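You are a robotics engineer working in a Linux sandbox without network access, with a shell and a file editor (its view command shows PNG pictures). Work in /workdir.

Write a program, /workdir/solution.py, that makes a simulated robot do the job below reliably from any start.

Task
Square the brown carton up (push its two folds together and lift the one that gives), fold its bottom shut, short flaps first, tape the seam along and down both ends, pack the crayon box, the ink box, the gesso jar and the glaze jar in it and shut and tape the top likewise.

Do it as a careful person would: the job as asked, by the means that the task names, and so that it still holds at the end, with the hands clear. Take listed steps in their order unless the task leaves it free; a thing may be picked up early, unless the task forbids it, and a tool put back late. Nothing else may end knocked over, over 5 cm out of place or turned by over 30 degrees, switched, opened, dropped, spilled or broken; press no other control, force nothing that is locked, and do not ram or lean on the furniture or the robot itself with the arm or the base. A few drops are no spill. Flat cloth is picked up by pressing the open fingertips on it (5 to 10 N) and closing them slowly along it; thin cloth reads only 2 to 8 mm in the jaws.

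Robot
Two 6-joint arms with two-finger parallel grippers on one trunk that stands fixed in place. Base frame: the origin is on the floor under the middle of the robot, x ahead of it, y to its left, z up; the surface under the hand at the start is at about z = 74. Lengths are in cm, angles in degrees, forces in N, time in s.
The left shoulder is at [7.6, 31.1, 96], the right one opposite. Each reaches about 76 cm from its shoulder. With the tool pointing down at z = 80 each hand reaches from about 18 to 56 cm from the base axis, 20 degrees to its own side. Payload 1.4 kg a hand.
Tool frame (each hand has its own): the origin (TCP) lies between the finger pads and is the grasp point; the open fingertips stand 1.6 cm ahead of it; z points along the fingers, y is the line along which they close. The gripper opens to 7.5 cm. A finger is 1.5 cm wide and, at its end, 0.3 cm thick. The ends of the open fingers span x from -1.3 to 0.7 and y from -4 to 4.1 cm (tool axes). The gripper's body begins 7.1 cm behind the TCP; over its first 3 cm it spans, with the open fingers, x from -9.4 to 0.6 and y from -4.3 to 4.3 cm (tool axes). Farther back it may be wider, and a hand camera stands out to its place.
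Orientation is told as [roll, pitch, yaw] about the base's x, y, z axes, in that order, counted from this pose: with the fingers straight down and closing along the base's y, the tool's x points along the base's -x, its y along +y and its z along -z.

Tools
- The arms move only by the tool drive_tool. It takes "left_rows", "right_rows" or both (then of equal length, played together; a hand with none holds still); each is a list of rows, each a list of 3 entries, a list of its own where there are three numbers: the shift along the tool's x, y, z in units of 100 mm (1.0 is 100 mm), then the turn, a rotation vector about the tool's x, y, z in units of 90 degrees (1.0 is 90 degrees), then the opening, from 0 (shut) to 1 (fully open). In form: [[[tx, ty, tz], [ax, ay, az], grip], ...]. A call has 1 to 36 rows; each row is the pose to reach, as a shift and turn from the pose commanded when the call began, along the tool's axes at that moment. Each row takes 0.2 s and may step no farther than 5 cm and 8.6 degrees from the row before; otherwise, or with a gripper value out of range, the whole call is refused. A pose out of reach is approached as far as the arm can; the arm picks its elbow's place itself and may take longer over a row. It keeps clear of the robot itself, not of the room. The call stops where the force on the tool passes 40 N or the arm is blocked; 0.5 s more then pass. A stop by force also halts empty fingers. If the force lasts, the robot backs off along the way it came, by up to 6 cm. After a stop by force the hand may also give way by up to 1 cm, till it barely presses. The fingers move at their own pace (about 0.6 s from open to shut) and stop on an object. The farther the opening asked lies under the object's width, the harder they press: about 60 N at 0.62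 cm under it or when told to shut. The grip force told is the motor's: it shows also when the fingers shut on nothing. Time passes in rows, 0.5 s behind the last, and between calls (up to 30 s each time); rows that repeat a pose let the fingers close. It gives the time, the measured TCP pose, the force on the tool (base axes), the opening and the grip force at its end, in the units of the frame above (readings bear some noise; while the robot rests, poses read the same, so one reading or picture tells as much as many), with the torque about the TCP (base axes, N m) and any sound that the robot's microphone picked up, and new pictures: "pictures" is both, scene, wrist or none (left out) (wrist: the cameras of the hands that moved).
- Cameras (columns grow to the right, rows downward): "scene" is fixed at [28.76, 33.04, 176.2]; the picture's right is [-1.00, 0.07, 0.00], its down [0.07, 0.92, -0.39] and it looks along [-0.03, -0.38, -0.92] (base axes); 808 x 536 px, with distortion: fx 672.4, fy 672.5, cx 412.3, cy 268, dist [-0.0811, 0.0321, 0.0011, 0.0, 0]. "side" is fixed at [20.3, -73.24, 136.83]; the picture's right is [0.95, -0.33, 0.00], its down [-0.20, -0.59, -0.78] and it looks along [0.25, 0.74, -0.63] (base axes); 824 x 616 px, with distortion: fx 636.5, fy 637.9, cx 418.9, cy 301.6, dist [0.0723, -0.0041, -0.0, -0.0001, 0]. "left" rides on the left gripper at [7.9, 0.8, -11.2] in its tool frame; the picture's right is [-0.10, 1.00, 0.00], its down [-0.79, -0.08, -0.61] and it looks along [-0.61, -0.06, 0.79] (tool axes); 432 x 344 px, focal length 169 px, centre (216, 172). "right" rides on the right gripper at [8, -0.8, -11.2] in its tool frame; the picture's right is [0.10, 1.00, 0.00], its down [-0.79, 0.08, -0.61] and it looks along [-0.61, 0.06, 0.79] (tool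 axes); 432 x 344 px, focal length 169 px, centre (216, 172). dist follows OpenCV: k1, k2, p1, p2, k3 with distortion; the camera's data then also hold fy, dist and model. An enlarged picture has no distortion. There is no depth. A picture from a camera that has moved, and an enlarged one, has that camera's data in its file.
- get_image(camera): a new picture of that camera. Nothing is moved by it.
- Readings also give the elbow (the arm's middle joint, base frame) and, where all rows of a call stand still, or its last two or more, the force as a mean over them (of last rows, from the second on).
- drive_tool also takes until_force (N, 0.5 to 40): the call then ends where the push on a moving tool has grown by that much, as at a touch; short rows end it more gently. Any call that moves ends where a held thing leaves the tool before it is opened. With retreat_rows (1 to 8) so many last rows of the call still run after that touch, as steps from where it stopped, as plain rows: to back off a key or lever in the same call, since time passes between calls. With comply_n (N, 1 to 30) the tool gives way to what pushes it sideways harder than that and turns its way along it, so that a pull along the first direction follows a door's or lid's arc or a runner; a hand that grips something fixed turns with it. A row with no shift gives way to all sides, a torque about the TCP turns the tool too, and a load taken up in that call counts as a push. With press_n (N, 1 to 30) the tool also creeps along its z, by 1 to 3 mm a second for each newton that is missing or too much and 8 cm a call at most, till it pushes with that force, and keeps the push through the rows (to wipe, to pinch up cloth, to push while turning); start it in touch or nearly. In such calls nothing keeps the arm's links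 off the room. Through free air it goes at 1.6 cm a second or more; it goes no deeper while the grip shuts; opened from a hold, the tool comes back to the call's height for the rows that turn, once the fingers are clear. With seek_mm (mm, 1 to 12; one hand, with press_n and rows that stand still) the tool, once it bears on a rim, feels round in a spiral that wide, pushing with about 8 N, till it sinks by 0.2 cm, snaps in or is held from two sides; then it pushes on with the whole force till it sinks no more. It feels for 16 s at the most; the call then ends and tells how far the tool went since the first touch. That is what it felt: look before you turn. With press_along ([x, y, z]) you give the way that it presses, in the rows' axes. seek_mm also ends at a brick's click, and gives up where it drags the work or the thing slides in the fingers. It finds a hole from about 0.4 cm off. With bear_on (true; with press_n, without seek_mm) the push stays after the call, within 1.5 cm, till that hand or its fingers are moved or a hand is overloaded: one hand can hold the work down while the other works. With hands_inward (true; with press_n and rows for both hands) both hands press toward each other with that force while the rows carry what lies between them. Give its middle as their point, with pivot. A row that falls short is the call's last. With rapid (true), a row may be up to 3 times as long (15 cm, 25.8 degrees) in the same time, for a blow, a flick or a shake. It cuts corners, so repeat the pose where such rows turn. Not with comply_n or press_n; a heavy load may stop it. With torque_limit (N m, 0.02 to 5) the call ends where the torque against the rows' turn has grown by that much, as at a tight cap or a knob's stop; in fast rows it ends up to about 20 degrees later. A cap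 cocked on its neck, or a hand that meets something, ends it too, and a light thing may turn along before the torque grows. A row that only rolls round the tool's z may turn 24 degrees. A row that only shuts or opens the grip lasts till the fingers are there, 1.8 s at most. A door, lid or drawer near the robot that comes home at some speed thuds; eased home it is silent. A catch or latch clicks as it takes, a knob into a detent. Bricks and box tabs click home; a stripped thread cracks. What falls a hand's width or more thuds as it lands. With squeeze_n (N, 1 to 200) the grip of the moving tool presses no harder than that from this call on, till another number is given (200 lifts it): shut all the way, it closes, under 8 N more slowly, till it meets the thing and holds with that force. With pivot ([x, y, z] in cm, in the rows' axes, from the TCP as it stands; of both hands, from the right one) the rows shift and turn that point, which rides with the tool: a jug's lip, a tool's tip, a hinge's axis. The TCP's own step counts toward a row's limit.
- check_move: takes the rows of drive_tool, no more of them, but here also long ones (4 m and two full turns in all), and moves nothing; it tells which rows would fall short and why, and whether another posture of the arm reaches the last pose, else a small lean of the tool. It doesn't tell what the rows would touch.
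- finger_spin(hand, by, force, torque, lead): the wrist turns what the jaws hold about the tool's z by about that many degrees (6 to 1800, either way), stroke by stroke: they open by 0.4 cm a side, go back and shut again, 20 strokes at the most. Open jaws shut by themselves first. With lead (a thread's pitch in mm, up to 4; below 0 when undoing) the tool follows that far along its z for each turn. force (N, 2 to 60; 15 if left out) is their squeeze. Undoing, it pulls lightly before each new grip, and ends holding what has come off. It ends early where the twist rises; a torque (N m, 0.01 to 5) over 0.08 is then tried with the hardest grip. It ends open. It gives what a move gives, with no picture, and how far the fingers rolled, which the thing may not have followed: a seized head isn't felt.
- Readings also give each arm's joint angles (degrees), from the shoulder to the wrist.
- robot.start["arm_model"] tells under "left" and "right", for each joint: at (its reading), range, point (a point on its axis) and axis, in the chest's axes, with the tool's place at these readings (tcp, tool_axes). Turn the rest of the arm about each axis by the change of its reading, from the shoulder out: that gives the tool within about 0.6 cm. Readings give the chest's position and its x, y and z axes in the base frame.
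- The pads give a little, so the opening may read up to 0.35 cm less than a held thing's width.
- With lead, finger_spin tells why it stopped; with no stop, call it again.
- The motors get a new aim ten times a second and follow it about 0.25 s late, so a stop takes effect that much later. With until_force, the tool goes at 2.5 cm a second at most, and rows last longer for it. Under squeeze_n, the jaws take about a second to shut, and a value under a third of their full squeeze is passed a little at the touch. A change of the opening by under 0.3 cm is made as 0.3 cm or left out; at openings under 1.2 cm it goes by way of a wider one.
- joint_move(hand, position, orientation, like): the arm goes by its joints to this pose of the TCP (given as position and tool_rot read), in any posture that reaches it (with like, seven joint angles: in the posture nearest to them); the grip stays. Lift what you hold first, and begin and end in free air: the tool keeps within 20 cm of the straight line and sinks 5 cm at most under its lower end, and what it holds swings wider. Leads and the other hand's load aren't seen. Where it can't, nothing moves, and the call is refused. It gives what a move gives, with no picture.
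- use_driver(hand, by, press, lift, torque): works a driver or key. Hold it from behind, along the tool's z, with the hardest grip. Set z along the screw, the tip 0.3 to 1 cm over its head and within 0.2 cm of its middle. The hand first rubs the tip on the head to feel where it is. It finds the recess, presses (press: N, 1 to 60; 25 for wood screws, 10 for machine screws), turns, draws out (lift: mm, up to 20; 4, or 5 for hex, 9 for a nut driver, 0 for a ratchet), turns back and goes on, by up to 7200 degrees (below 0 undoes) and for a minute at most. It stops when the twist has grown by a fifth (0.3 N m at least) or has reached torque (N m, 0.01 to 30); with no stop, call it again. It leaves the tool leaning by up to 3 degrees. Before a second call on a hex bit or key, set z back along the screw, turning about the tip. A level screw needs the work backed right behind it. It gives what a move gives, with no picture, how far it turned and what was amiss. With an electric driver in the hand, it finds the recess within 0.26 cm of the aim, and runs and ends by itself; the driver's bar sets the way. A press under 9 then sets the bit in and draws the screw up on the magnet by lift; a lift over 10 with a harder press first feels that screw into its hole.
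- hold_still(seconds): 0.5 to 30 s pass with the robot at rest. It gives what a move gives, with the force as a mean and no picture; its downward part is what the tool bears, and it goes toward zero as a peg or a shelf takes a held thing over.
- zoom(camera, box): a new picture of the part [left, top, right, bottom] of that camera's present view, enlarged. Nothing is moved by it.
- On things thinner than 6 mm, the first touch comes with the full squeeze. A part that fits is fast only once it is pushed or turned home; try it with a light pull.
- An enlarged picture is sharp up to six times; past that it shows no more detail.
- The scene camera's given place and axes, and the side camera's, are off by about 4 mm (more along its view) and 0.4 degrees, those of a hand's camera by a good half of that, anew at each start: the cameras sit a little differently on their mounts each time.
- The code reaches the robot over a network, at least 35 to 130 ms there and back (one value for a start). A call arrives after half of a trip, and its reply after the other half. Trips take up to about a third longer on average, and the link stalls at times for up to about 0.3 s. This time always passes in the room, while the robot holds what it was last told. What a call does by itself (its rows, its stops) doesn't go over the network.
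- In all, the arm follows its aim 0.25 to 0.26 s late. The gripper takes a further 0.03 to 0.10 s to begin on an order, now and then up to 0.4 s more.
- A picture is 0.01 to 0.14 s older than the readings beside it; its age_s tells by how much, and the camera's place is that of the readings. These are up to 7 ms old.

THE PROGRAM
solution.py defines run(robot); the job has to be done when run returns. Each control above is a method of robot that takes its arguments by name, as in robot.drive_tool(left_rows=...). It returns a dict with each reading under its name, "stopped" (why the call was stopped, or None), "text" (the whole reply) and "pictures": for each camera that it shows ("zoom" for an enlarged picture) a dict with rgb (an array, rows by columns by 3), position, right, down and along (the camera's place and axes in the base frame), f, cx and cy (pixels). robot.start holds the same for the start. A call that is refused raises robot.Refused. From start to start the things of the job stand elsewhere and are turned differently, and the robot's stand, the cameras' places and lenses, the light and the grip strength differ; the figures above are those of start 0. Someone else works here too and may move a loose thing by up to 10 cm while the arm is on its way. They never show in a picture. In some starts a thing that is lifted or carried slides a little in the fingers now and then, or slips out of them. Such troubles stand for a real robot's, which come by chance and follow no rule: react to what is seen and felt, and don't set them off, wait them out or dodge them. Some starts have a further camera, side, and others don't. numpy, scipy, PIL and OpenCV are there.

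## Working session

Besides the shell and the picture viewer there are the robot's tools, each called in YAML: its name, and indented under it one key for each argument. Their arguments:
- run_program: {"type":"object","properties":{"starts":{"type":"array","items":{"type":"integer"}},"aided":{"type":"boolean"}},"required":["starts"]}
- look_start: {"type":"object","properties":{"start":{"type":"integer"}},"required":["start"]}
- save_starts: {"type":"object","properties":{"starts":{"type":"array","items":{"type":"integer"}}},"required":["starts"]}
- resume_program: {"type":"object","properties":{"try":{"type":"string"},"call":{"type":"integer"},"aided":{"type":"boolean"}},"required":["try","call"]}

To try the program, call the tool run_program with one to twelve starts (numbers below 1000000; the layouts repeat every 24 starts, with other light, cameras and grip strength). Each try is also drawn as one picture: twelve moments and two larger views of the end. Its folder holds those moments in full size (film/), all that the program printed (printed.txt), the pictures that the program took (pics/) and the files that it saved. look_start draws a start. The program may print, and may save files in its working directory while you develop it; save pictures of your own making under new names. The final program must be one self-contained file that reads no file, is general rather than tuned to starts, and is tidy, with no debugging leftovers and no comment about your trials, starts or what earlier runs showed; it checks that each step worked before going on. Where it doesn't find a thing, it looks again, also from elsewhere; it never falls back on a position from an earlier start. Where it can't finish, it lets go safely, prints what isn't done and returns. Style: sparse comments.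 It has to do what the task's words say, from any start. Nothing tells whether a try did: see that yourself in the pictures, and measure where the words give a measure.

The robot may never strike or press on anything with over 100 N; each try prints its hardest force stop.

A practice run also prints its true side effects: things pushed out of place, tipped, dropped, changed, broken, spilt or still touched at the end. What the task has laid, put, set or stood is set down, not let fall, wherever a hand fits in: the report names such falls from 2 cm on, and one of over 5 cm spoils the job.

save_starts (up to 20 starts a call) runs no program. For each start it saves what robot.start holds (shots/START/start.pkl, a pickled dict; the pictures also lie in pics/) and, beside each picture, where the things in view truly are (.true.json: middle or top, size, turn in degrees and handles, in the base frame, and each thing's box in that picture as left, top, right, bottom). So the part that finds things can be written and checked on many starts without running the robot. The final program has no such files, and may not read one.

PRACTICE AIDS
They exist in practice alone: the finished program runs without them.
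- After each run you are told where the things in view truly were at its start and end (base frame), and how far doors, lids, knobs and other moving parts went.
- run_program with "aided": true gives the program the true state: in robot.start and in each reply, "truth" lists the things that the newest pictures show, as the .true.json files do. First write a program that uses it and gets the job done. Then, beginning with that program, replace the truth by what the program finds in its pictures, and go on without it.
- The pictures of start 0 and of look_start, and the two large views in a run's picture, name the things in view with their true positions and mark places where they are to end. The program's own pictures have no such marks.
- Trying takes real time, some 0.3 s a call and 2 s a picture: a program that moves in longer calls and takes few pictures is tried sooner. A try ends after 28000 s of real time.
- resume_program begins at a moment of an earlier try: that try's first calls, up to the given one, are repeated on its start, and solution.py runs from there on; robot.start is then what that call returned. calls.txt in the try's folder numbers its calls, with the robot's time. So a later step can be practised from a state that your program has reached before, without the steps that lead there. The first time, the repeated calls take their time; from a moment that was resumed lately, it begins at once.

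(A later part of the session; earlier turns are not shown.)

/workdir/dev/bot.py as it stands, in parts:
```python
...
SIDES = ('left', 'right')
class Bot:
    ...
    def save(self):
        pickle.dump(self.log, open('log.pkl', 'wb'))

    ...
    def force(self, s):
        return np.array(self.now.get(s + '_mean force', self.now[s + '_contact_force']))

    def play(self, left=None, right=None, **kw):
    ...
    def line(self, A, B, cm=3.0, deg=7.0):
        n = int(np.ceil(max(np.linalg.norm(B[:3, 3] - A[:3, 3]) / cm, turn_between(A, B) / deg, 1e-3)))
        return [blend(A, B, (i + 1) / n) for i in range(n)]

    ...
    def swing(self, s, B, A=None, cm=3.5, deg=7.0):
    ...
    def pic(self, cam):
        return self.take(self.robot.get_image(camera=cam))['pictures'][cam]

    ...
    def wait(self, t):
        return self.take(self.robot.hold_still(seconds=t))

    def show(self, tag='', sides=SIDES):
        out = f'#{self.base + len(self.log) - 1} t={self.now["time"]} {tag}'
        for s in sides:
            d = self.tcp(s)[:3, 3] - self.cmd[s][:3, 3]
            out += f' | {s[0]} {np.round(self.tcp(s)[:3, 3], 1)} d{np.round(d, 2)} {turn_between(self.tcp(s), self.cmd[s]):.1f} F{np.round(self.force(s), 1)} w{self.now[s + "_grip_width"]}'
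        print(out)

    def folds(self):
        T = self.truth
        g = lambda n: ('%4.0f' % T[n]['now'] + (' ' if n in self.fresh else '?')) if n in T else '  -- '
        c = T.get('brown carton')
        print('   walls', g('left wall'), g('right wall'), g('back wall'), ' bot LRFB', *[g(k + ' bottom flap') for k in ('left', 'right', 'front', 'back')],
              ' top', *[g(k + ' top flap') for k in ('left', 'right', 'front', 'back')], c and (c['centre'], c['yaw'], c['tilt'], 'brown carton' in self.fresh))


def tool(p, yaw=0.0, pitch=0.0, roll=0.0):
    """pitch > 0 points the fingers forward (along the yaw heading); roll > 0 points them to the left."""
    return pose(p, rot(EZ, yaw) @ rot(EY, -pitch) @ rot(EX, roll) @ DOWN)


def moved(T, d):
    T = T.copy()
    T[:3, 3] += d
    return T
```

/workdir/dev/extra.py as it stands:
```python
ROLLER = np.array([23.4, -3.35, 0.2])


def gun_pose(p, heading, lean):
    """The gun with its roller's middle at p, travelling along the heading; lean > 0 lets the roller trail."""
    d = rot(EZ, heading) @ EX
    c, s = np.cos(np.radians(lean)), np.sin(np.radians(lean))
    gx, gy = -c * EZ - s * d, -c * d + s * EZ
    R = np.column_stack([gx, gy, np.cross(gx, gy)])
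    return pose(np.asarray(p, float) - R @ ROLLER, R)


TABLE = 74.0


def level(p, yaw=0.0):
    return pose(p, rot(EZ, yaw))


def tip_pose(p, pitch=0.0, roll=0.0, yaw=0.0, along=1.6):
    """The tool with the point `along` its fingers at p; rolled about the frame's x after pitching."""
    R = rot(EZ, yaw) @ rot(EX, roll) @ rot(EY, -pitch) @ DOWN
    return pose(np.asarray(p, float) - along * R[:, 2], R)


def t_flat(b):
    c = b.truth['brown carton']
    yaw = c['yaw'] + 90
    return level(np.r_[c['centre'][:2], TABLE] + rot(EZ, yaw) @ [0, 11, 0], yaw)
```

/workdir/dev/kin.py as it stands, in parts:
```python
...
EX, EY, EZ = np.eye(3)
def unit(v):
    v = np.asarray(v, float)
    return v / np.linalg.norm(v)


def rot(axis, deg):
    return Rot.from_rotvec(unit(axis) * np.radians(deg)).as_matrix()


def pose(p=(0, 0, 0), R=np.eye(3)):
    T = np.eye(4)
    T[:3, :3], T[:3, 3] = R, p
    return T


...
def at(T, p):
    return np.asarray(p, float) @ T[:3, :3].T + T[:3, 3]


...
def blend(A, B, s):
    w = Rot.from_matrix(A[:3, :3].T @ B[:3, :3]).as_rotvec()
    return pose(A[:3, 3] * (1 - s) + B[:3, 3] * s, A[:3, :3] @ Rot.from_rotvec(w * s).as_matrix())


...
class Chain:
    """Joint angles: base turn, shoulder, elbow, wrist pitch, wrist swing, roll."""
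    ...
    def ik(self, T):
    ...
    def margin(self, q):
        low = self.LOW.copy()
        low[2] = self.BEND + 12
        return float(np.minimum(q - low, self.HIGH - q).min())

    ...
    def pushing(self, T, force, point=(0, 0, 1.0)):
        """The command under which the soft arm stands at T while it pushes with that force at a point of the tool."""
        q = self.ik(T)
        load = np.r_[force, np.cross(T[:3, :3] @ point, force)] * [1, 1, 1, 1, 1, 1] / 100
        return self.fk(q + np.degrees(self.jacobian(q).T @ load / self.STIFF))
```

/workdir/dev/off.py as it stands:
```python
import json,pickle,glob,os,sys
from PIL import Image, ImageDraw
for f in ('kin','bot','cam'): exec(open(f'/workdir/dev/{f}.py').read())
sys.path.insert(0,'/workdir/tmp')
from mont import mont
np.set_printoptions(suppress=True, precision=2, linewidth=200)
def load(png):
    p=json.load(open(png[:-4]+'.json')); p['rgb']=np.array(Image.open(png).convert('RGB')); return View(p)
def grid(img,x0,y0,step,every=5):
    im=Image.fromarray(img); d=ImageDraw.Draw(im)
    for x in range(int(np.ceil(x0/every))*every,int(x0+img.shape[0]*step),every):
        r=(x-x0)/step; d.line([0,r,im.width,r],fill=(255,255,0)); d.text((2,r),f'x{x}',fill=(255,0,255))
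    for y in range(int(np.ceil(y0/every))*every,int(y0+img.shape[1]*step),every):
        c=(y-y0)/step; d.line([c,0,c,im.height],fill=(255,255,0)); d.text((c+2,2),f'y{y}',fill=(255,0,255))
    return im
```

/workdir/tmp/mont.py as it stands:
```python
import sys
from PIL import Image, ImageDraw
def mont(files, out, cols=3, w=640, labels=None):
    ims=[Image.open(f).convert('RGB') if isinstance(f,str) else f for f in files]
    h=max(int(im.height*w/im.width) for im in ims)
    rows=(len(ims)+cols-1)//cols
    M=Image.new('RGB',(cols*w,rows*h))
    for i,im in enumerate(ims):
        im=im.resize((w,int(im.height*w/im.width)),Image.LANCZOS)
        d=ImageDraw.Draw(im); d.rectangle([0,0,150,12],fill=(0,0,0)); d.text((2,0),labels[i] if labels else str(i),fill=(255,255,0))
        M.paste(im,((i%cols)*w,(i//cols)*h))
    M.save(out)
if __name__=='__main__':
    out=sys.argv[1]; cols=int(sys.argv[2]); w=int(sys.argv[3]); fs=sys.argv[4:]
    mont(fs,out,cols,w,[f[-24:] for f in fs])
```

run_program:
  starts: [15]
  aided: true

```text
start 15: the program ran to its end; ended at 52 s after 25 calls; force stops 0; side effects: none; picture: runs/019_start15/film.png
truly, at the start (base frame, cm): brown carton middle [44.0, -3.5, 74.2], turned -90.0 degrees; crayon box middle [43.5, 17.5, 75.2], turned -87.0 degrees; brown carton inside top [39.5, -3.5, 82.3], turned -90.0 degrees; ink box middle [55.8, 24.6, 75.8], turned -10.0 degrees; gesso jar middle [31.4, 11.0, 76.0], turned -83.0 degrees; glaze jar middle [34.5, 22.0, 76.0], turned -90.0 degrees; brown carton left bottom flap middle [35.3, -0.5, 74.8], turned to 0.0 degrees (shut 90.0, open 0.0); brown carton front bottom flap middle [34.9, -3.5, 74.2], turned to 0.0 degrees (shut 90.0, open 0.0); brown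 carton back bottom flap middle [34.9, -19.5, 75.1], turned to 0.0 degrees (shut 90.0, open 0.0); brown carton left wall middle [44.0, -0.5, 74.8], turned to 2.0 degrees (shut 90.0, open 0.0); brown carton back wall middle [44.0, -19.5, 75.1], turned to 178.0 degrees (shut 90.0, open 0.0); brown carton left top flap middle [52.7, -0.5, 74.8], turned to 0.0 degrees (shut 90.0, open 0.0); brown carton front top flap middle [53.1, -3.5, 74.2], turned to 0.0 degrees (shut 90.0, open 0.0); brown carton back top flap middle [53.1, -19.5, 75.1], turned to 0.0 degrees (shut 90.0, open 0.0); leaflet middle [69.1, -11.5, 87.3], turned -90.0 degrees
truly, at the end (base frame, cm): brown carton middle [43.6, -8.3, 74.2], turned -88.0 degrees; crayon box middle [43.5, 17.5, 75.2], turned -87.0 degrees; brown carton inside top [39.1, -8.4, 82.3], turned -88.0 degrees; ink box middle [55.8, 24.6, 75.8], turned -10.0 degrees; gesso jar middle [31.4, 11.0, 76.0], turned -83.0 degrees; glaze jar middle [34.5, 22.0, 76.0], turned -90.0 degrees; brown carton left bottom flap middle [34.5, 2.3, 82.4], turned to 0.0 degrees (shut 90.0, open 0.0); brown carton left wall middle [43.3, 2.5, 82.4], turned to 87.5 degrees (shut 90.0, open 0.0); brown carton right bottom flap middle [35.2, -20.1, 82.3], turned to -0.0 degrees (shut 90.0, open 0.0); brown carton right wall middle [43.9, -19.8, 82.4], turned to 87.5 degrees (shut 90.0, open 0.0); red tape gun middle [46.4, -41.1, 76.9], turned 0.0 degrees; brown carton right top flap middle [52.7, -19.6, 82.3], turned to -0.0 degrees (shut 90.0, open 0.0); brown carton left top flap middle [52.0, 2.8, 82.4], turned to 0.0 degrees (shut 90.0, open 0.0); brown carton back bottom flap middle [34.5, -9.3, 90.5], turned to 0.0 degrees (shut 90.0, open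 0.0); brown carton back wall middle [43.6, -9.0, 90.5], turned to 92.5 degrees (shut 90.0, open 0.0); brown carton back top flap middle [52.7, -8.7, 90.5], turned to 0.0 degrees (shut 90.0, open 0.0)
truly, parts that move: brown carton left bottom flap turns from 90 (shut) to 0 (open) degrees: 0 at the start, 0 to 0 on the way, 0 at the end; brown carton front bottom flap turns from 90 (shut) to 0 (open) degrees: 0 at the start, 0 to 0.1 on the way, 0.1 at the end; brown carton back bottom flap turns from 90 (shut) to 0 (open) degrees: 0 at the start, 0 to 0 on the way, 0 at the end; brown carton left wall turns from 90 (shut) to 0 (open) degrees: 2 at the start, 2 to 135 on the way, 87.5 at the end; brown carton back wall turns from 90 (shut) to 0 (open) degrees: 178 at the start, 45 to 178 on the way, 92.5 at the end; brown carton left top flap turns from 90 (shut) to 0 (open) degrees: 0 at the start, 0 to 0 on the way, 0 at the end; brown carton front top flap turns from 90 (shut) to 0 (open) degrees: 0 at the start, 0 to 0.1 on the way, 0.1 at the end; brown carton back top flap turns from 90 (shut) to 0 (open) degrees: 0 at the start, 0 to 0 on the way, 0 at the end
left -0.03096957709466497 [-0.6  5.6 12.4]
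right 0.014669832411770445 [-1.   2.4  6.1]
[array([43.88,  8.41, 74.49]), array([ 44.02, -31.43,  74.9 ])]
{'left': array([-0.03, -0.04,  0.4 ]), 'right': array([  0.05, -37.36,   0.93])} [-1.8  6.9  9.3] [ 0.5  0.1 -0.8]
7 4N | 2.0 [43.9, -3.0, 74.2] 0 -90.0 [ 1.8  1.2 -0.3] [-1.5 -1.5 -0.4] [44.02  7.39 74.62] [ 43.78 -29.81  75.08]
8 10N | 2.0 [43.9, -2.9, 74.2] 0 -91.0 [ 0.3  6.7 -0.4] [-0.4 -6.6 -0.1] [44.17  7.23 74.81] [ 43.59 -29.54  75.06]
9 10 | 9.6 [44.0, -2.9, 74.2] 0 -91.0 [0.9 9.6 0. ] [  0.1 -10.3  -0.5] [44.26  7.15 74.79] [ 43.53 -29.2   77.17]
10 45 | 43.0 [44.1, -2.8, 74.2] 0 -91.0 [ 1.  4. -1.] [-0.6 -4.5  1.3] [44.    7.52 74.66] [ 43.68 -25.14  85.32]
11 shift | 46.8 [42.2, -13.2, 74.2] 0 -91.0 [-0.2  6.4 -0.7] [-0.8 -5.   5.3] [42.02 -2.93 74.8 ] [ 41.65 -34.81  85.97]
12 75 | 76.1 [42.2, -13.1, 74.2] 0 -91.0 [0.2 4.  0.5] [-0.5 -3.   6.5] [41.94 -2.69 74.68] [ 41.88 -27.74  89.9 ]
13 105 | 106.7 [42.2, -13.1, 74.3] 1 -91.0 [ 0.1  0.7 -2. ] [-0.3 -0.3  5.1] [41.92 -2.51 74.75] [ 41.87 -19.5   89.91]
14 away | 106.2 [42.1, -13.1, 74.2] 0 -91.0 [ 1.4 -1.  -0.6] [0.3 0.  4.8] [31.87 15.08 89.19] [ 41.84 -19.47  89.9 ]
15 120 | 121.3 [42.1, -13.1, 74.2] 0 -91.0 [ 0.3 -1.3 -1.1] [-0.7  1.4  4.7] [31.84 15.09 89.22] [ 41.66 -15.8   88.24]
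16 135 | 135.0 [42.1, -13.3, 74.2] 0 -91.0 [-0.3 -0.3  0.1] [-1.7 -1.7  6.1] [31.84 15.09 89.23] [ 41.44 -13.62  85.19]
17 150 | 135.0 [44.3, -8.8, 74.2] 0 -86.0 [-0.6 -0.4 -0.8] [-2.4 -5.5 17.6] [31.84 15.09 89.23] [ 43.8  -10.08  83.88]
18 135 | 119.9 [43.6, -8.5, 74.2] 0 -88.0 [ 1.   0.1 -0.2] [ 0.5 -0.1  0. ] [31.84 15.08 89.23] [ 41.63 -13.81  84.95]
19 120 | 102.2 [43.6, -8.3, 74.2] 0 -88.0 [ 0.2 -0.5  0.6] [ 0.6  0.3 -1.2] [31.85 15.08 89.24] [ 41.71 -16.8   87.43]
20 105 | 87.6 [43.6, -8.3, 74.2] 0 -88.0 [ 0.1 -0.2 -0.5] [ 0.   0.1 -1.2] [31.85 15.08 89.24] [ 41.91 -20.49  89.29]
21 90 | 87.5 [43.6, -8.3, 74.2] 0 -88.0 [ 0.6 -1.4  0.5] [ 0.1  0.4 -0.4] [31.84 15.08 89.24] [ 42.05 -24.52  89.97]
22 75 | 87.5 [43.6, -8.3, 74.2] 0 -88.0 [-0.6  0.1 -0.1] [-2.6  0.3 -0.2] [31.84 15.08 89.24] [ 42.09 -28.54  89.41]
23 free | 87.5 [43.6, -8.3, 74.2] 0 -88.0 [ 0.5 -0.5 -0.6] [ 0.4 -0.6 -0.4] [31.84 15.08 89.24] [ 40.08 -33.38  95.43]
```

```bash
cd /workdir; cat > tmp/t2.py <<'EOF'
exec(open('dev/off.py').read()); exec(open('dev/extra.py').read())
C={s:Chain(s) for s in SIDES}
for nom in ((39,-11.5),(44,-11.5),(44,-26.5),(54,-11.5),(54,-26.5)):
  for lean in (35,50):
    out=f'{nom} {lean}: '
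    for dx,z in ((-6,82.3),(-5,91),(-5,96)):
      for s,sg in (('left',1),('right',-1)):
        ok=[]
        for p in range(-40,125,5):
            T=tool([0,0,0],pitch=p,roll=-sg*lean); T=moved(T,np.array([nom[0]+dx,nom[1]+3+sg*11.35,z])-1.6*T[:3,2])
            if C[s].margin(C[s].ik(T))>3: ok.append(p)
        out+=f' {s[0]}{ok[0] if ok else None}..{ok[-1] if ok else None}'
      out+=' |'
    print(out)
EOF
python3 tmp/t2.py
```

```text
(39, -11.5) 35:  l-40..65 r-40..50 | l-35..80 r-25..65 | l-30..90 r-15..75 |
(39, -11.5) 50:  l-40..60 r-40..65 | l-40..80 r-25..75 | l-40..90 r-15..85 |
(44, -11.5) 35:  l-40..70 r-30..65 | l-25..85 r-15..80 | l-20..90 r-10..85 |
(44, -11.5) 50:  l-40..65 r-30..70 | l-40..85 r-20..85 | l-35..95 r-10..90 |
(44, -26.5) 35:  l-25..85 r-15..80 | l-15..95 r0..85 | l-5..100 r10..90 |
(44, -26.5) 50:  l-40..80 r-10..80 | l-40..95 r10..80 | l-40..100 r25..80 |
(54, -11.5) 35:  l-10..80 r-10..75 | l0..90 r0..85 | l5..95 r5..95 |
(54, -11.5) 50:  l-20..80 r-10..80 | l-15..90 r0..90 | l-5..100 r5..95 |
(54, -26.5) 35:  l5..90 r0..80 | l15..100 r10..90 | l20..105 r20..90 |
(54, -26.5) 50:  l-10..90 r10..85 | l0..105 r20..90 | l10..110 r30..90 |
```

```bash
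cd /workdir; cat >> dev/extra.py <<'EOF'


LONG, WIDE, HIGH, FLAP = 11.35, 8.35, 5.05, 8.05
SIGN = dict(left=1.0, right=-1.0)


def t_carton(b):
    """Carton frame from the truth: y along the long walls (left), z from bottom to top."""
    T = b.truth
    c = lambda n: np.array(T[n]['centre'], float)
    walls = [n for n in ('left wall', 'right wall', 'back wall') if n in T]
    z = -np.array(T[walls[0]]['axis'], float)
    y = c('left wall') - c('right wall')
    p = (c('left wall') + c('right wall')) / 2
    z = unit(z); y = unit(y - z * (y @ z))
    return pose(p, np.column_stack([np.cross(y, z), y, z]))


def tip_over(b, K0, goal, pinch, ends, pitches, lean=40, F=6):
    """Turns the carton by a quarter about its long axis; `ends` is its extent along its z."""
    corners = np.array([[x, 0, z] for x in (-WIDE, WIDE) for z in ends])
    yaw0 = np.degrees(np.arctan2(-K0[0, 1], K0[1, 1]))
    R0 = rot(EZ, -yaw0) @ K0[:3, :3]
    R0 = rot(EY, 90 * round(np.degrees(np.arctan2(R0[0, 2], R0[2, 2])) / 90))
    def hands(s, out=0.0, F=F, lift=0.0):
        yaw = yaw0 * (1 - s)
        R = rot(EZ, yaw) @ rot(EY, 90 * s) @ R0
        K = pose(np.r_[K0[:2, 3] * (1 - s) + np.array(goal) * s, TABLE - (corners @ R.T)[:, 2].min() + lift], R)
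        P = {}
        for h, sg in SIGN.items():
            T = tool([0, 0, 0], yaw, pitches[0] * (1 - s) + pitches[1] * s, -sg * lean)
            lead = np.array([0, -sg * 0.3, 1.6])
            T = moved(T, at(K, [pinch[0], sg * (LONG + out), pinch[1]]) - at(T, lead))
            P[h] = b.chain[h].pushing(T, -sg * F * K[:3, 1], lead)
        return P
    def go(*Ps, cm=2.5, **kw):
        rows = {h: [] for h in SIDES}; A = dict(b.cmd)
        for P in Ps:
            n = max(len(b.line(A[h], P[h], cm)) for h in SIDES)
            for h in SIDES: rows[h] += [blend(A[h], P[h], (i + 1) / n) for i in range(n)]
            A = P
        b.play(**rows, **kw)
        K = t_carton(b); print(b.base + len(b.log) - 1, K[:3, 3], 'z', K[:3, 2], 'y', K[:3, 1], b.force('left'), b.force('right'))
    b.grip = dict(left=0, right=0)
    P = hands(0, 4, 0, 14)
    b.play(**{h: b.swing(h, P[h]) for h in SIDES})
    go(hands(0, 3, 0))
    go(hands(0, 0, 0), hands(0), cm=0.6, pictures='scene')
    go(*[hands(s, lift=min(0.7, s * 7)) for s in np.linspace(0, 0.5, 9)[1:]], cm=1.5)
    b.pic('side')
    go(*[hands(s, lift=0.7) for s in np.linspace(0.5, 1, 9)[1:]], cm=1.5, pictures='scene')
    go(hands(1, lift=-0.2), cm=0.4)
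    go(hands(1, 0, 0), hands(1, 3, 0), cm=0.8)
    go(hands(1, 8, 0, 10), pictures='scene')
    b.folds()
EOF
cat > dev/e6.py <<'EOF'
def main(b):
    b.pic('scene'); b.pic('side')
    K=t_carton(b); print(K)
    tip_over(b,K,[39,-9],[0,-3.5],[-13.1,13.1],(62,-5))
    b.pic('side')
EOF
python3 dev/mk.py dev/e6.py runs/019_start15 25
```

```text
(no output)
```

resume_program:
  try: "runs/019_start15"
  call: 25
  aided: true

```text
start 15: the program ran to its end; ended at 68 s after 12 calls; force stops 0; side effects: none; picture: runs/020_start15/film.png
truly, at the start (base frame, cm): brown carton middle [44.0, -3.5, 74.2], turned -90.0 degrees; crayon box middle [43.5, 17.5, 75.2], turned -87.0 degrees; brown carton inside top [39.5, -3.5, 82.3], turned -90.0 degrees; ink box middle [55.8, 24.6, 75.8], turned -10.0 degrees; gesso jar middle [31.4, 11.0, 76.0], turned -83.0 degrees; glaze jar middle [34.5, 22.0, 76.0], turned -90.0 degrees; brown carton left bottom flap middle [35.3, -0.5, 74.8], turned to 0.0 degrees (shut 90.0, open 0.0); brown carton front bottom flap middle [34.9, -3.5, 74.2], turned to 0.0 degrees (shut 90.0, open 0.0); brown carton back bottom flap middle [34.9, -19.5, 75.1], turned to 0.0 degrees (shut 90.0, open 0.0); brown carton left wall middle [44.0, -0.5, 74.8], turned to 2.0 degrees (shut 90.0, open 0.0); brown carton back wall middle [44.0, -19.5, 75.1], turned to 178.0 degrees (shut 90.0, open 0.0); brown carton left top flap middle [52.7, -0.5, 74.8], turned to 0.0 degrees (shut 90.0, open 0.0); brown carton front top flap middle [53.1, -3.5, 74.2], turned to 0.0 degrees (shut 90.0, open 0.0); brown carton back top flap middle [53.1, -19.5, 75.1], turned to 0.0 degrees (shut 90.0, open 0.0); leaflet middle [69.1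, -11.5, 87.3], turned -90.0 degrees
truly, at the end (base frame, cm): brown carton middle [25.6, -8.6, 86.7], turned -90.0 degrees; crayon box middle [43.5, 17.5, 75.2], turned -87.0 degrees; brown carton inside top [33.6, -8.6, 91.4], turned -90.0 degrees; ink box middle [55.8, 24.6, 75.8], turned -10.0 degrees; gesso jar middle [31.4, 11.0, 76.0], turned -83.0 degrees; glaze jar middle [34.5, 22.0, 76.0], turned -90.0 degrees; brown carton right bottom flap middle [33.5, -20.1, 95.7], turned to -0.0 degrees (shut 90.0, open 0.0); brown carton left bottom flap middle [33.5, 2.3, 95.7], turned to 0.0 degrees (shut 90.0, open 0.0); brown carton right wall middle [33.7, -20.1, 86.9], turned to 88.0 degrees (shut 90.0, open 0.0); brown carton left wall middle [33.8, 2.3, 86.9], turned to 88.0 degrees (shut 90.0, open 0.0); brown carton back bottom flap middle [41.7, -9.1, 96.3], turned to 0.0 degrees (shut 90.0, open 0.0); brown carton back wall middle [41.9, -9.1, 87.1], turned to 92.0 degrees (shut 90.0, open 0.0); brown carton right top flap middle [33.9, -20.1, 78.2], turned to -0.0 degrees (shut 90.0, open 0.0); brown carton left top flap middle [34.0, 2.3, 78.2], turned to 0.0 degrees (shut 90.0, open 0.0); brown carton front bottom flap middle [25.3, -8.6, 95.9], turned to 0.1 degrees (shut 90.0, open 0.0); red tape gun middle [46.4, -41.1, 76.9], turned 0.0 degrees
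truly, parts that move: brown carton left bottom flap turns from 90 (shut) to 0 (open) degrees: 0 at the start, 0 to 0 on the way, 0 at the end; brown carton front bottom flap turns from 90 (shut) to 0 (open) degrees: 0 at the start, 0 to 0.1 on the way, 0.1 at the end; brown carton back bottom flap turns from 90 (shut) to 0 (open) degrees: 0 at the start, 0 to 0 on the way, 0 at the end; brown carton left wall turns from 90 (shut) to 0 (open) degrees: 2 at the start, 2 to 135 on the way, 88 at the end; brown carton back wall turns from 90 (shut) to 0 (open) degrees: 178 at the start, 45 to 178 on the way, 92 at the end; brown carton left top flap turns from 90 (shut) to 0 (open) degrees: 0 at the start, 0 to 0 on the way, 0 at the end; brown carton front top flap turns from 90 (shut) to 0 (open) degrees: 0 at the start, 0 to 0.1 on the way, 0.1 at the end; brown carton back top flap turns from 90 (shut) to 0 (open) degrees: 0 at the start, 0 to 4.9 on the way, 1.5 at the end
[[-0.   -0.03  1.   43.6 ]
 [ 0.    1.    0.03 -8.65]
 [-1.    0.   -0.   82.4 ]
 [ 0.    0.    0.    1.  ]]
29 [43.6  -8.65 82.4 ] z [ 1.    0.03 -0.  ] y [-0.03  1.    0.  ] [0.2 1.3 0.7] [-0.7 -0.1  1.1]
30 [43.55 -8.5  82.4 ] z [ 1.    0.02 -0.  ] y [-0.02  1.    0.  ] [ 0.5  4.3 -0.9] [-0.5 -3.6 -0.8]
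31 [40.9 -8.7 89.6] z [ 0.6  -0.01 -0.8 ] y [ 0.01  1.   -0.01] [-1.2  3.3 -0.9] [-1.3 -2.1 -1.1]
33 [37.75 -8.9  88.6 ] z [-0.25 -0.   -0.97] y [-0.  1.  0.] [-0.6  3.   0.5] [-2.1 -3.5 -0.1]
34 [37.5  -8.85 88.5 ] z [-0.23 -0.   -0.97] y [0. 1. 0.] [-2.9  3.3  0.7] [ 0.2 -3.2  1.4]
35 [33.75 -8.9  86.9 ] z [ 0.02 -0.   -1.  ] y [0. 1. 0.] [0.8 0.6 1. ] [-1.9  0.6  0.6]
STOPPED 36  ['right hand out of reach, approached as far as the arm can: row 4 (row 4: joint 4 at its end (1 is at the shoulder); short by 2.2 cm and 0.0 degrees)']
36 [33.75 -8.9  86.9 ] z [ 0.02 -0.   -1.  ] y [0. 1. 0.] [ 0.4 -1.  -0.4] [-0.6 -0.6 -0.2]
   walls   88    88    92   bot LRFB    0    -0     0     0   top    0    -0    --     2? ([25.6, -8.6, 86.7], -90.0, 89, True)
```

```bash
cd /workdir; python3 - <<'EOF'
s=open('dev/extra.py').read()
s=s.replace("""T = tool([0, 0, 0], yaw, pitches[0] * (1 - s) + pitches[1] * s, -sg * lean)
            lead = np.array([0, -sg * 0.3, 1.6])""","""T = tool([0, 0, 0], yaw, pitches[0] * (1 - s) + pitches[1] * s, -sg * lean) @ pose(R=rot(EZ, sg * 12))
            lead = np.array([0.6, -sg * 0.3, 1.6])""")
s=s.replace("go(hands(1, 8, 0, 10), pictures='scene')","go(hands(1, 5, 0, 5), pictures='scene')")
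s+='''

def both(b, *Ps, cm=2.5, **kw):
    rows = {h: [] for h in Ps[0]}; A = dict(b.cmd)
    for P in Ps:
        n = max(len(b.line(A[h], P[h], cm)) for h in P)
        for h in P: rows[h] += [blend(A[h], P[h], (i + 1) / n) for i in range(n)]
        A = P
    return b.play(**rows, **kw)


def t_stand(b):
    """Level frame at the middle of the standing carton's upper rim."""
    K = t_carton(b)
    return level(K[:3, 3] + [0, 0, HIGH], np.degrees(np.arctan2(-K[0, 1], K[1, 1])))
'''
open('dev/extra.py','w').write(s)
EOF
cat > dev/e6.py <<'EOF'
def main(b):
    b.pic('scene'); b.pic('side')
    K=t_carton(b)
    tip_over(b,K,[41,-8],[0,-4.2],[-13.1,13.1],(62,-5),F=7)
    W=t_stand(b); print(W[:3,3])
    def P(a,r=6.3,off=0.35,F=0):
        out={}
        for h,sg in SIGN.items():
            c,s=np.cos(np.radians(a)),np.sin(np.radians(a))
            p=[1,sg*(11-r*s+off*c),-0.35+r*c+off*s]
            T=W@tool([0,0,0],0,30,-sg*np.interp(a,[0,135],[30,15]))
            out[h]=b.chain[h].pushing(moved(T,at(W,p)-at(T,[0.6*s,0,1.6])),F*W[:3,:3]@[0,-sg*c,-s])
        return out
    both(b,P(0,off=3)); b.show(); 
    a0=0
    for a1 in (30,0,60,0,90,30,135,60):
        up=a1>a0
        both(b,*[P(a,F=up*min(3,a*0.04)) for a in np.linspace(a0,a1,int(abs(a1-a0)/10)+1)],cm=1.5,pictures='scene' if a1 in(90,135) else 'none'); b.show(f'{a1}'); b.folds(); a0=a1
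        if a1==135: b.pic('side')
    both(b,{h:moved(b.cmd[h],[-8,sg*10,6]) for h,sg in SIGN.items()},pictures='scene'); b.pic('side'); b.folds()
EOF
python3 dev/mk.py dev/e6.py runs/019_start15 25
```

```text
(no output)
```

resume_program:
  try: "runs/019_start15"
  call: 25
  aided: true

```text
start 15: the program ran to its end; ended at 88 s after 23 calls; force stops 0; side effects: none; picture: runs/021_start15/film.png
truly, at the start (base frame, cm): brown carton middle [44.0, -3.5, 74.2], turned -90.0 degrees; crayon box middle [43.5, 17.5, 75.2], turned -87.0 degrees; brown carton inside top [39.5, -3.5, 82.3], turned -90.0 degrees; ink box middle [55.8, 24.6, 75.8], turned -10.0 degrees; gesso jar middle [31.4, 11.0, 76.0], turned -83.0 degrees; glaze jar middle [34.5, 22.0, 76.0], turned -90.0 degrees; brown carton left bottom flap middle [35.3, -0.5, 74.8], turned to 0.0 degrees (shut 90.0, open 0.0); brown carton front bottom flap middle [34.9, -3.5, 74.2], turned to 0.0 degrees (shut 90.0, open 0.0); brown carton back bottom flap middle [34.9, -19.5, 75.1], turned to 0.0 degrees (shut 90.0, open 0.0); brown carton left wall middle [44.0, -0.5, 74.8], turned to 2.0 degrees (shut 90.0, open 0.0); brown carton back wall middle [44.0, -19.5, 75.1], turned to 178.0 degrees (shut 90.0, open 0.0); brown carton left top flap middle [52.7, -0.5, 74.8], turned to 0.0 degrees (shut 90.0, open 0.0); brown carton front top flap middle [53.1, -3.5, 74.2], turned to 0.0 degrees (shut 90.0, open 0.0); brown carton back top flap middle [53.1, -19.5, 75.1], turned to 0.0 degrees (shut 90.0, open 0.0); leaflet middle [69.1, -11.5, 87.3], turned -90.0 degrees
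truly, at the end (base frame, cm): brown carton middle [38.6, -7.7, 87.1], turned -89.0 degrees; crayon box middle [43.5, 17.5, 75.2], turned -87.0 degrees; brown carton inside top [46.7, -7.6, 91.6], turned -89.0 degrees; ink box middle [55.8, 24.6, 75.8], turned -10.0 degrees; gesso jar middle [31.4, 11.0, 76.0], turned -83.0 degrees; glaze jar middle [34.5, 22.0, 76.0], turned -90.0 degrees; brown carton left bottom flap middle [46.5, -0.3, 93.7], turned to 61.7 degrees (shut 90.0, open 0.0); brown carton right bottom flap middle [47.0, -15.4, 93.6], turned to 63.3 degrees (shut 90.0, open 0.0); brown carton front bottom flap middle [37.7, -7.7, 96.1], turned to -11.9 degrees (shut 90.0, open 0.0); brown carton left wall middle [46.6, 3.3, 87.1], turned to 87.6 degrees (shut 90.0, open 0.0); brown carton right wall middle [46.9, -19.1, 87.1], turned to 87.6 degrees (shut 90.0, open 0.0); brown carton back bottom flap middle [55.0, -8.1, 96.3], turned to -1.4 degrees (shut 90.0, open 0.0); brown carton left top flap middle [46.6, 3.3, 78.4], turned to 0.0 degrees (shut 90.0, open 0.0); brown carton right top flap middle [46.9, -19.1, 78.4], turned to 0.2 degrees (shut 90.0, open 0.0); brown carton front top flap middle [38.0, -7.7, 78.0], turned to -8.1 degrees (shut 90.0, open 0.0); brown carton back wall middle [54.9, -8.1, 87.1], turned to 92.4 degrees (shut 90.0, open 0.0)
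truly, parts that move: brown carton left bottom flap turns from 90 (shut) to 0 (open) degrees: 0 at the start, 0 to 118.9 on the way, 61.7 at the end; brown carton front bottom flap turns from 90 (shut) to 0 (open) degrees: 0 at the start, -31.1 to 0.1 on the way, -11.9 at the end; brown carton back bottom flap turns from 90 (shut) to 0 (open) degrees: 0 at the start, -1.7 to 0 on the way, -1.4 at the end; brown carton left wall turns from 90 (shut) to 0 (open) degrees: 2 at the start, 2 to 87.6 on the way, 87.6 at the end; brown carton back wall turns from 90 (shut) to 0 (open) degrees: 178 at the start, 92.4 to 178 on the way, 92.4 at the end; brown carton left top flap turns from 90 (shut) to 0 (open) degrees: 0 at the start, 0 to 0.1 on the way, 0 at the end; brown carton front top flap turns from 90 (shut) to 0 (open) degrees: 0 at the start, -20.5 to 7.6 on the way, -8.1 at the end; brown carton back top flap turns from 90 (shut) to 0 (open) degrees: 0 at the start, 0 to 2.2 on the way, 2.2 at the end
.3] d[-0.03 -0.01  0.01] 0.3 F[1.4 0.4 0.4] w0.0 | r [ 43.  -22.8  99.2] d[-0.02 -0.01 -0.06] 0.2 F[1.5 0.6 0.9] w0.0
#38 t=71.4 30 | l [42.8  1.7 98.7] d[ 0.03  1.   -0.12] 2.1 F[-2.2  6.7  1.1] w0.0 | r [ 43.3 -17.4  98.8] d[ 0.29 -0.82 -0.02] 2.1 F[-0.4 -3.2  1.5] w0.0
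   walls   86    86    94   bot LRFB   23    22     0     0   top    0    -0    -0     0? ([34.5, -7.4, 87.1], -89.0, 90, True)
#39 t=73.0 0 | l [42.4  4.2 99.4] d[-0.07  0.05  0.05] 0.1 F[-1.6  1.  -1.8] w0.0 | r [ 42.9 -20.1  99.3] d[0.   0.   0.02] 0.2 F[ 0.1 -0.2  0.2] w0.0
   walls   86    86    94   bot LRFB    8     8     0     0   top    0    -0     0     0? ([34.4, -7.4, 87.1], -89.0, 90, True)
#40 t=74.9 60 | l [42.9 -1.  96.7] d[0.18 0.65 0.16] 1.3 F[-1.6  3.4  4.1] w0.0 | r [ 43.2 -14.8  96.7] d[ 0.31 -0.55  0.17] 1.6 F[ 0.  -3.9  3.2] w0.0
   walls   86    86    94   bot LRFB   58    56    -2    -2   top    0    -0     0?    2  ([34.6, -7.4, 87.1], -89.0, 90, True)
#41 t=76.9 0 | l [42.4  4.2 99.3] d[-0.05  0.02 -0.04] 0.4 F[ 1.7 -0.5  0.6] w0.0 | r [ 43.  -20.   99.3] d[ 0.05  0.04 -0.01] 0.4 F[-0.1  0.5 -1. ] w0.0
   walls   86    86    94   bot LRFB   27    26    -2    -2   top    0    -0     0     2? ([34.5, -7.4, 87.1], -88.0, 90, True)
#42 t=79.5 90 | l [42.9 -2.5 93.7] d[ 0.33 -0.24  0.57] 1.6 F[-0.2  0.4  3.5] w0.0 | r [ 43.2 -13.3  93.8] d[0.41 0.19 0.54] 1.8 F[ 0.2 -0.1  3.3] w0.0
   walls   88    88    92   bot LRFB   92    88    -2    -2   top    0    -0    -0     2? ([34.8, -7.7, 87.1], -89.0, 90, True)
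#43 t=81.5 30 | l [42.8  1.  98.8] d[-0.03  0.04  0.03] 0.3 F[ 1.3 -0.4  0. ] w0.0 | r [ 43.2 -16.7  98.7] d[ 0.06  0.1  -0.14] 0.2 F[ 0.1 -0.1 -0.9] w0.0
   walls   88    88    92   bot LRFB   46    44    -2    -2   top    0    -0     0     2? ([34.7, -7.7, 87.1], -89.0, 90, True)
#44 t=84.3 135 | l [42.2 -2.  90.4] d[-0.22 -1.84  1.92] 6.1 F[-4.5 -1.8 16.1] w0.0 | r [ 42.3 -14.   90. ] d[-0.36  1.42  1.3 ] 4.6 F[-5.7  2.  18.1] w0.0
   walls   88    88    92   bot LRFB  117   120   -28    -1   top    0     0   -20     2? ([37.7, -7.7, 86.7], -89.0, 89, True)
#46 t=86.5 60 | l [43.1 -1.6 96.7] d[ 0.11 -0.   -0.07] 0.3 F[ 0.1  0.5 -1.9] w0.0 | r [ 43.4 -14.2  96.7] d[ 0.12  0.04 -0.11] 0.4 F[-0.3  1.  -1. ] w0.0
   walls   88    88    92   bot LRFB   64    63   -12    -1   top    0     0    -8     2? ([38.6, -7.7, 87.1], -89.0, 90, True)
   walls   88    88    92   bot LRFB   62    63   -12    -1   top    0     0    -8     2? ([38.6, -7.7, 87.1], -89.0, 90, True)
```

```bash
cd /workdir; head -14 runs/021_start15/printed.txt | cut -c1-200; ls runs/021_start15/pics | grep png | tr '\n' ' '; python3 - <<'EOF'
import glob
from PIL import Image
fs=sorted(glob.glob('/workdir/runs/021_start15/pics/*side.png'))[-2:]
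im=Image.new('RGB',(1648,616))
for i,f in enumerate(fs): im.paste(Image.open(f),(824*i,0))
im.save('/workdir/tmp/m.png')
EOF
```

```text
29 [43.6  -8.65 82.4 ] z [ 1.    0.03 -0.  ] y [-0.03  1.    0.  ] [0.6 0.9 0.6] [-0.5 -0.3  1.2]
30 [43.45 -8.5  82.4 ] z [ 1.    0.02 -0.  ] y [-0.02  1.    0.  ] [ 0.8  5.2 -1.4] [-0.9 -5.   0.2]
31 [39.75 -8.1  89.75] z [ 0.15 -0.   -0.99] y [0.02 1.   0.  ] [-1.   5.1 -1.1] [-1.3 -4.  -1.1]
33 [42.25 -7.85 88.3 ] z [ 0.18 -0.   -0.98] y [0. 1. 0.] [0.4 5.3 0.3] [-2.1 -5.9 -0.5]
34 [42.35 -7.9  87.9 ] z [ 0.13 -0.   -0.99] y [0. 1. 0.] [1.1 4.9 2.3] [-0.3 -5.   1.1]
35 [42.4  -7.95 87.1 ] z [-0. -0. -1.] y [-0.02  1.    0.  ] [ 1.6 -0.4  0.2] [ 1.  -0.3  0.2]
36 [42.4  -7.95 87.1 ] z [-0. -0. -1.] y [-0.02  1.    0.  ] [ 0.5 -1.  -0.1] [-2.4  1.6 -1. ]
   walls   86    86    94   bot LRFB    0    -0     0     0   top    0    -0     1?    0? ([34.3, -7.6, 87.1], -89.0, 90, True)
[42.4  -7.95 92.15]
#37 t=69.8  | l [42.4  6.8 99.3] d[-0.03 -0.01  0.01] 0.3 F[1.4 0.4 0.4] w0.0 | r [ 43.  -22.8  99.2] d[-0.02 -0.01 -0.06] 0.2 F[1.5 0.6 0.9] w0.0
#38 t=71.4 30 | l [42.8  1.7 98.7] d[ 0.03  1.   -0.12] 2.1 F[-2.2  6.7  1.1] w0.0 | r [ 43.3 -17.4  98.8] d[ 0.29 -0.82 -0.02] 2.1 F[-0.4 -3.2  1.5] w0.0
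   walls   86    86    94   bot LRFB   23    22     0     0   top    0    -0    -0     0? ([34.5, -7.4, 87.1], -89.0, 90, True)
#39 t=73.0 0 | l [42.4  4.2 99.4] d[-0.07  0.05  0.05] 0.1 F[-1.6  1.  -1.8] w0.0 | r [ 42.9 -20.1  99.3] d[0.   0.   0.02] 0.2 F[ 0.1 -0.2  0.2] w0.0
   walls   86    86    94   bot LRFB    8     8     0     0   top    0    -0     0     0? ([34.4, -7.4, 87.1], -89.0, 90, True)
035_side.png 036_scene.png 037_side.png 040_scene.png 042_side.png 043_scene.png 046_scene.png 053_scene.png 055_scene.png 056_side.png 058_scene.png 059_side.png 
```

View /workdir/tmp/m.png

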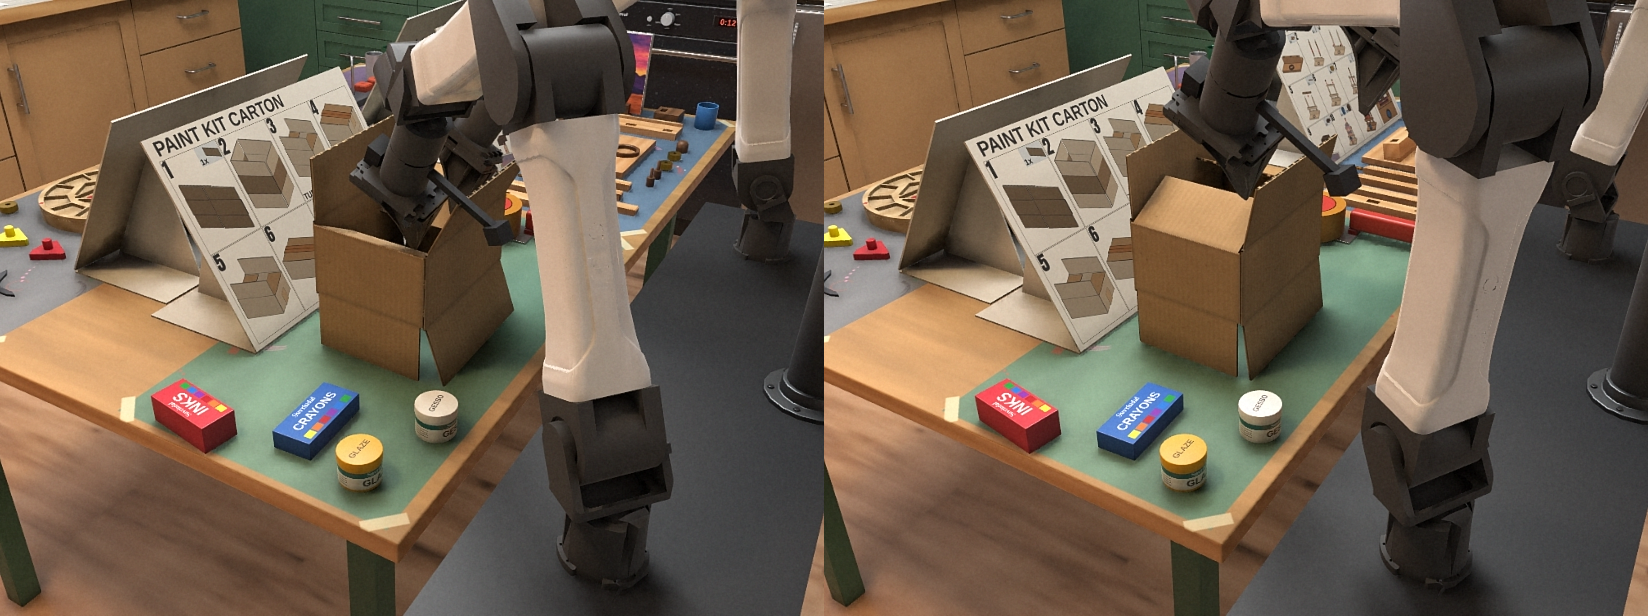

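```bash
cd /workdir; cat > dev/e6.py <<'EOF'
def main(b):
    b.pic('scene'); b.pic('side')
    W=t_stand(b); print(W[:3,3])
    def P(a,r=6.3,off=0.35,F=0):
        out={}
        for h,sg in SIGN.items():
            c,s=np.cos(np.radians(a)),np.sin(np.radians(a))
            p=[np.interp(a,[30,90],[1,-2]),sg*(11-r*s+off*c),-0.35+r*c+off*s]
            T=W@tool([0,0,0],0,np.interp(a,[30,90],[30,10]),-sg*np.interp(a,[0,135],[30,20]))
            out[h]=b.chain[h].pushing(moved(T,at(W,p)-at(T,[0.6*s,0,1.6])),F*W[:3,:3]@[0,-sg*c,-s])
        return out
    a0=30
    for a1,t in ((90,0),(90,2),(90,5),(90,20),(120,0),(120,3),(120,10)):
        both(b,*[P(a,F=3) for a in np.linspace(a0,a1,int(abs(a1-a0)/10)+1)],cm=1.5); 
        if t: b.wait(t)
        print(a1,t,b.force('left'),b.force('right')); b.folds()
        both(b,*[P(a) for a in np.linspace(a1,a0,int(abs(a1-a0)/10)+1)],cm=1.5); b.folds()
    b.wait(20); b.folds()
EOF
python3 dev/mk.py dev/e6.py runs/021_start15 43
```

```text
(no output)
```

resume_program:
  try: "runs/021_start15"
  call: 43
  aided: true

```text
start 15: the program ran to its end; ended at 176 s after 22 calls; force stops 0; side effects: none; picture: runs/022_start15/film.png
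truly, at the start (base frame, cm): brown carton middle [44.0, -3.5, 74.2], turned -90.0 degrees; crayon box middle [43.5, 17.5, 75.2], turned -87.0 degrees; brown carton inside top [39.5, -3.5, 82.3], turned -90.0 degrees; ink box middle [55.8, 24.6, 75.8], turned -10.0 degrees; gesso jar middle [31.4, 11.0, 76.0], turned -83.0 degrees; glaze jar middle [34.5, 22.0, 76.0], turned -90.0 degrees; brown carton left bottom flap middle [35.3, -0.5, 74.8], turned to 0.0 degrees (shut 90.0, open 0.0); brown carton front bottom flap middle [34.9, -3.5, 74.2], turned to 0.0 degrees (shut 90.0, open 0.0); brown carton back bottom flap middle [34.9, -19.5, 75.1], turned to 0.0 degrees (shut 90.0, open 0.0); brown carton left wall middle [44.0, -0.5, 74.8], turned to 2.0 degrees (shut 90.0, open 0.0); brown carton back wall middle [44.0, -19.5, 75.1], turned to 178.0 degrees (shut 90.0, open 0.0); brown carton left top flap middle [52.7, -0.5, 74.8], turned to 0.0 degrees (shut 90.0, open 0.0); brown carton front top flap middle [53.1, -3.5, 74.2], turned to 0.0 degrees (shut 90.0, open 0.0); brown carton back top flap middle [53.1, -19.5, 75.1], turned to 0.0 degrees (shut 90.0, open 0.0); leaflet middle [69.1, -11.5, 87.3], turned -90.0 degrees
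truly, at the end (base frame, cm): brown carton middle [33.6, -7.9, 87.1], turned -89.0 degrees; crayon box middle [43.5, 17.5, 75.2], turned -87.0 degrees; brown carton inside top [41.8, -7.8, 91.6], turned -89.0 degrees; ink box middle [55.8, 24.6, 75.8], turned -10.0 degrees; gesso jar middle [31.4, 11.0, 76.0], turned -83.0 degrees; glaze jar middle [34.5, 22.0, 76.0], turned -90.0 degrees; brown carton right bottom flap middle [42.1, -15.4, 93.1], turned to 71.7 degrees (shut 90.0, open 0.0); brown carton left bottom flap middle [41.5, -0.9, 92.9], turned to 75.3 degrees (shut 90.0, open 0.0); brown carton back bottom flap middle [50.1, -8.3, 96.3], turned to -1.4 degrees (shut 90.0, open 0.0); brown carton left wall middle [41.6, 3.1, 87.1], turned to 87.5 degrees (shut 90.0, open 0.0); brown carton right wall middle [42.0, -19.3, 87.1], turned to 87.5 degrees (shut 90.0, open 0.0); brown carton front bottom flap middle [33.5, -7.9, 96.3], turned to -0.9 degrees (shut 90.0, open 0.0); brown carton back wall middle [50.0, -8.3, 87.1], turned to 92.5 degrees (shut 90.0, open 0.0); brown carton left top flap middle [41.5, 3.1, 78.4], turned to -0.0 degrees (shut 90.0, open 0.0); brown carton right top flap middle [42.0, -19.3, 78.4], turned to 0.0 degrees (shut 90.0, open 0.0); brown carton back top flap middle [49.7, -8.3, 78.0], turned to 3.8 degrees (shut 90.0, open 0.0)
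truly, parts that move: brown carton left bottom flap turns from 90 (shut) to 0 (open) degrees: 0 at the start, 0 to 125 on the way, 75.3 at the end; brown carton front bottom flap turns from 90 (shut) to 0 (open) degrees: 0 at the start, -2.3 to 0.1 on the way, -0.9 at the end; brown carton back bottom flap turns from 90 (shut) to 0 (open) degrees: 0 at the start, -3.2 to 0 on the way, -1.4 at the end; brown carton left wall turns from 90 (shut) to 0 (open) degrees: 2 at the start, 2 to 88.8 on the way, 87.5 at the end; brown carton back wall turns from 90 (shut) to 0 (open) degrees: 178 at the start, 91.2 to 178 on the way, 92.5 at the end; brown carton left top flap turns from 90 (shut) to 0 (open) degrees: 0 at the start, 0 to 0 on the way, -0 at the end; brown carton front top flap turns from 90 (shut) to 0 (open) degrees: 0 at the start, -0.3 to 7.6 on the way, 2.4 at the end; brown carton back top flap turns from 90 (shut) to 0 (open) degrees: 0 at the start, 0 to 7.8 on the way, 3.8 at the end
[42.9  -7.9  92.15]
90 0 [ 1.3 -0.5  3.8] [-0.7 -1.3  3.3]
   walls   88    88    92   bot LRFB   90    88    -2    -3   top    0    -0     7    --  ([33.6, -7.7, 87.1], -89.0, 90, True)
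   walls   87    87    93   bot LRFB   48    46    -1    -1   top    0    -0     7?    2  ([34.2, -7.6, 87.1], -89.0, 90, True)
90 2 [ 0.33  3.48 11.69] [-0.73 -2.32  9.34]
   walls   88    88    92   bot LRFB   83    83    -2    -2   top    0    -0     7?    4  ([33.9, -7.7, 87.1], -89.0, 90, True)
   walls   86    86    94   bot LRFB   48    47    -2    -1   top    0    -0     7?    2  ([33.9, -7.5, 87.1], -89.0, 90, True)
90 5 [-0.85  3.77 11.3 ] [-0.99 -3.08 11.9 ]
   walls   88    88    92   bot LRFB   82    82    -2    -2   top   -0    -0     7?    4  ([33.7, -7.7, 87.1], -89.0, 90, True)
   walls   87    87    93   bot LRFB   48    47    -2    -2   top   -0    -0     7?    1  ([33.5, -7.6, 87.1], -89.0, 90, True)
90 20 [-1.01  3.54 12.82] [-0.64 -2.23 10.31]
   walls   88    88    92   bot LRFB   82    82    -2    -3   top   -0    -0     7?    4  ([33.4, -7.7, 87.1], -89.0, 90, True)
   walls   87    87    93   bot LRFB   48    47    -1    -1   top   -0    -0     7?    2  ([33.1, -7.7, 87.1], -89.0, 90, True)
120 0 [-0.7  0.   4.9] [0.4 1.8 3.9]
   walls   88    88    92   bot LRFB  116   118    -2    -3   top   -0     0     7?    8  ([33.5, -7.8, 87.1], -89.0, 90, True)
   walls   87    87    93   bot LRFB   59    60    -1    -1   top   -0     0     7?    5  ([33.7, -7.6, 87.1], -89.0, 90, True)
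120 3 [ 0.31 -0.64  2.99] [-0.06  0.53  2.91]
   walls   89    89    91   bot LRFB  120   118    -1    -2   top   -0     0     2     5? ([33.7, -8.1, 87.1], -89.0, 90, True)
   walls   88    88    92   bot LRFB   70    69    -1    -1   top   -0     0     2?    5  ([33.8, -8.0, 87.1], -89.0, 90, True)
120 10 [ 0.88 -1.06  2.48] [-0.03 -0.26  3.02]
   walls   88    88    92   bot LRFB  125   120    -1    -1   top   -0     0     2     5? ([33.5, -8.0, 87.1], -89.0, 90, True)
   walls   88    88    92   bot LRFB   75    72    -1    -1   top   -0     0     2?    4  ([33.6, -7.9, 87.1], -89.0, 90, True)
   walls   88    88    92   bot LRFB   75    72    -1    -1   top   -0     0     2?    4  ([33.6, -7.9, 87.1], -89.0, 90, True)
```

```bash
cd /workdir; cat > dev/e6.py <<'EOF'
def main(b):
    b.pic('scene'); b.pic('side')
    W=t_stand(b); print(W[:3,3])
    both(b,{h:moved(b.cmd[h],[0,sg*6,6]) for h,sg in SIGN.items()})
    def P(a,r=6.0,off=0.35+0.45,F=0,up=0):
        out={}
        for h,sg in SIGN.items():
            c,s=np.cos(np.radians(a)),np.sin(np.radians(a))
            o=off-0.4*s
            p=[-sg*(8-r*s+o*c),sg*np.interp(a,[40,90],[0,2]),r*c+o*s+up]
            T=W@(tool([0,0,0],-70,50) if h=='left' else tool([0,0,0],75,48))
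            out[h]=b.chain[h].pushing(moved(T,at(W,p)-at(T,[0.6*s,0,1.6])),F*W[:3,:3]@[sg*c,0,-s])
        return out
    Q=P(0,off=2.5,up=5); b.play(**{h:b.swing(h,Q[h]) for h in SIDES})
    both(b,P(0,off=2.5),pictures='scene'); b.show(); b.folds()
    a0=0
    for a1 in (15,30,45,60,75,90):
        both(b,*[P(a,F=min(4,a*0.1)) for a in np.linspace(a0,a1,3)],cm=0.7); b.show(f'{a1}'); b.folds(); a0=a1
    b.pic('scene'); b.pic('side'); b.wait(5); b.folds()
    both(b,*[P(a) for a in np.linspace(90,30,5)]); b.folds()
    both(b,{h:moved(b.cmd[h],[0,sg*10,8]) for h,sg in SIGN.items()},pictures='scene'); b.pic('side'); b.folds()
EOF
python3 dev/mk.py dev/e6.py runs/022_start15 65
```

```text
(no output)
```

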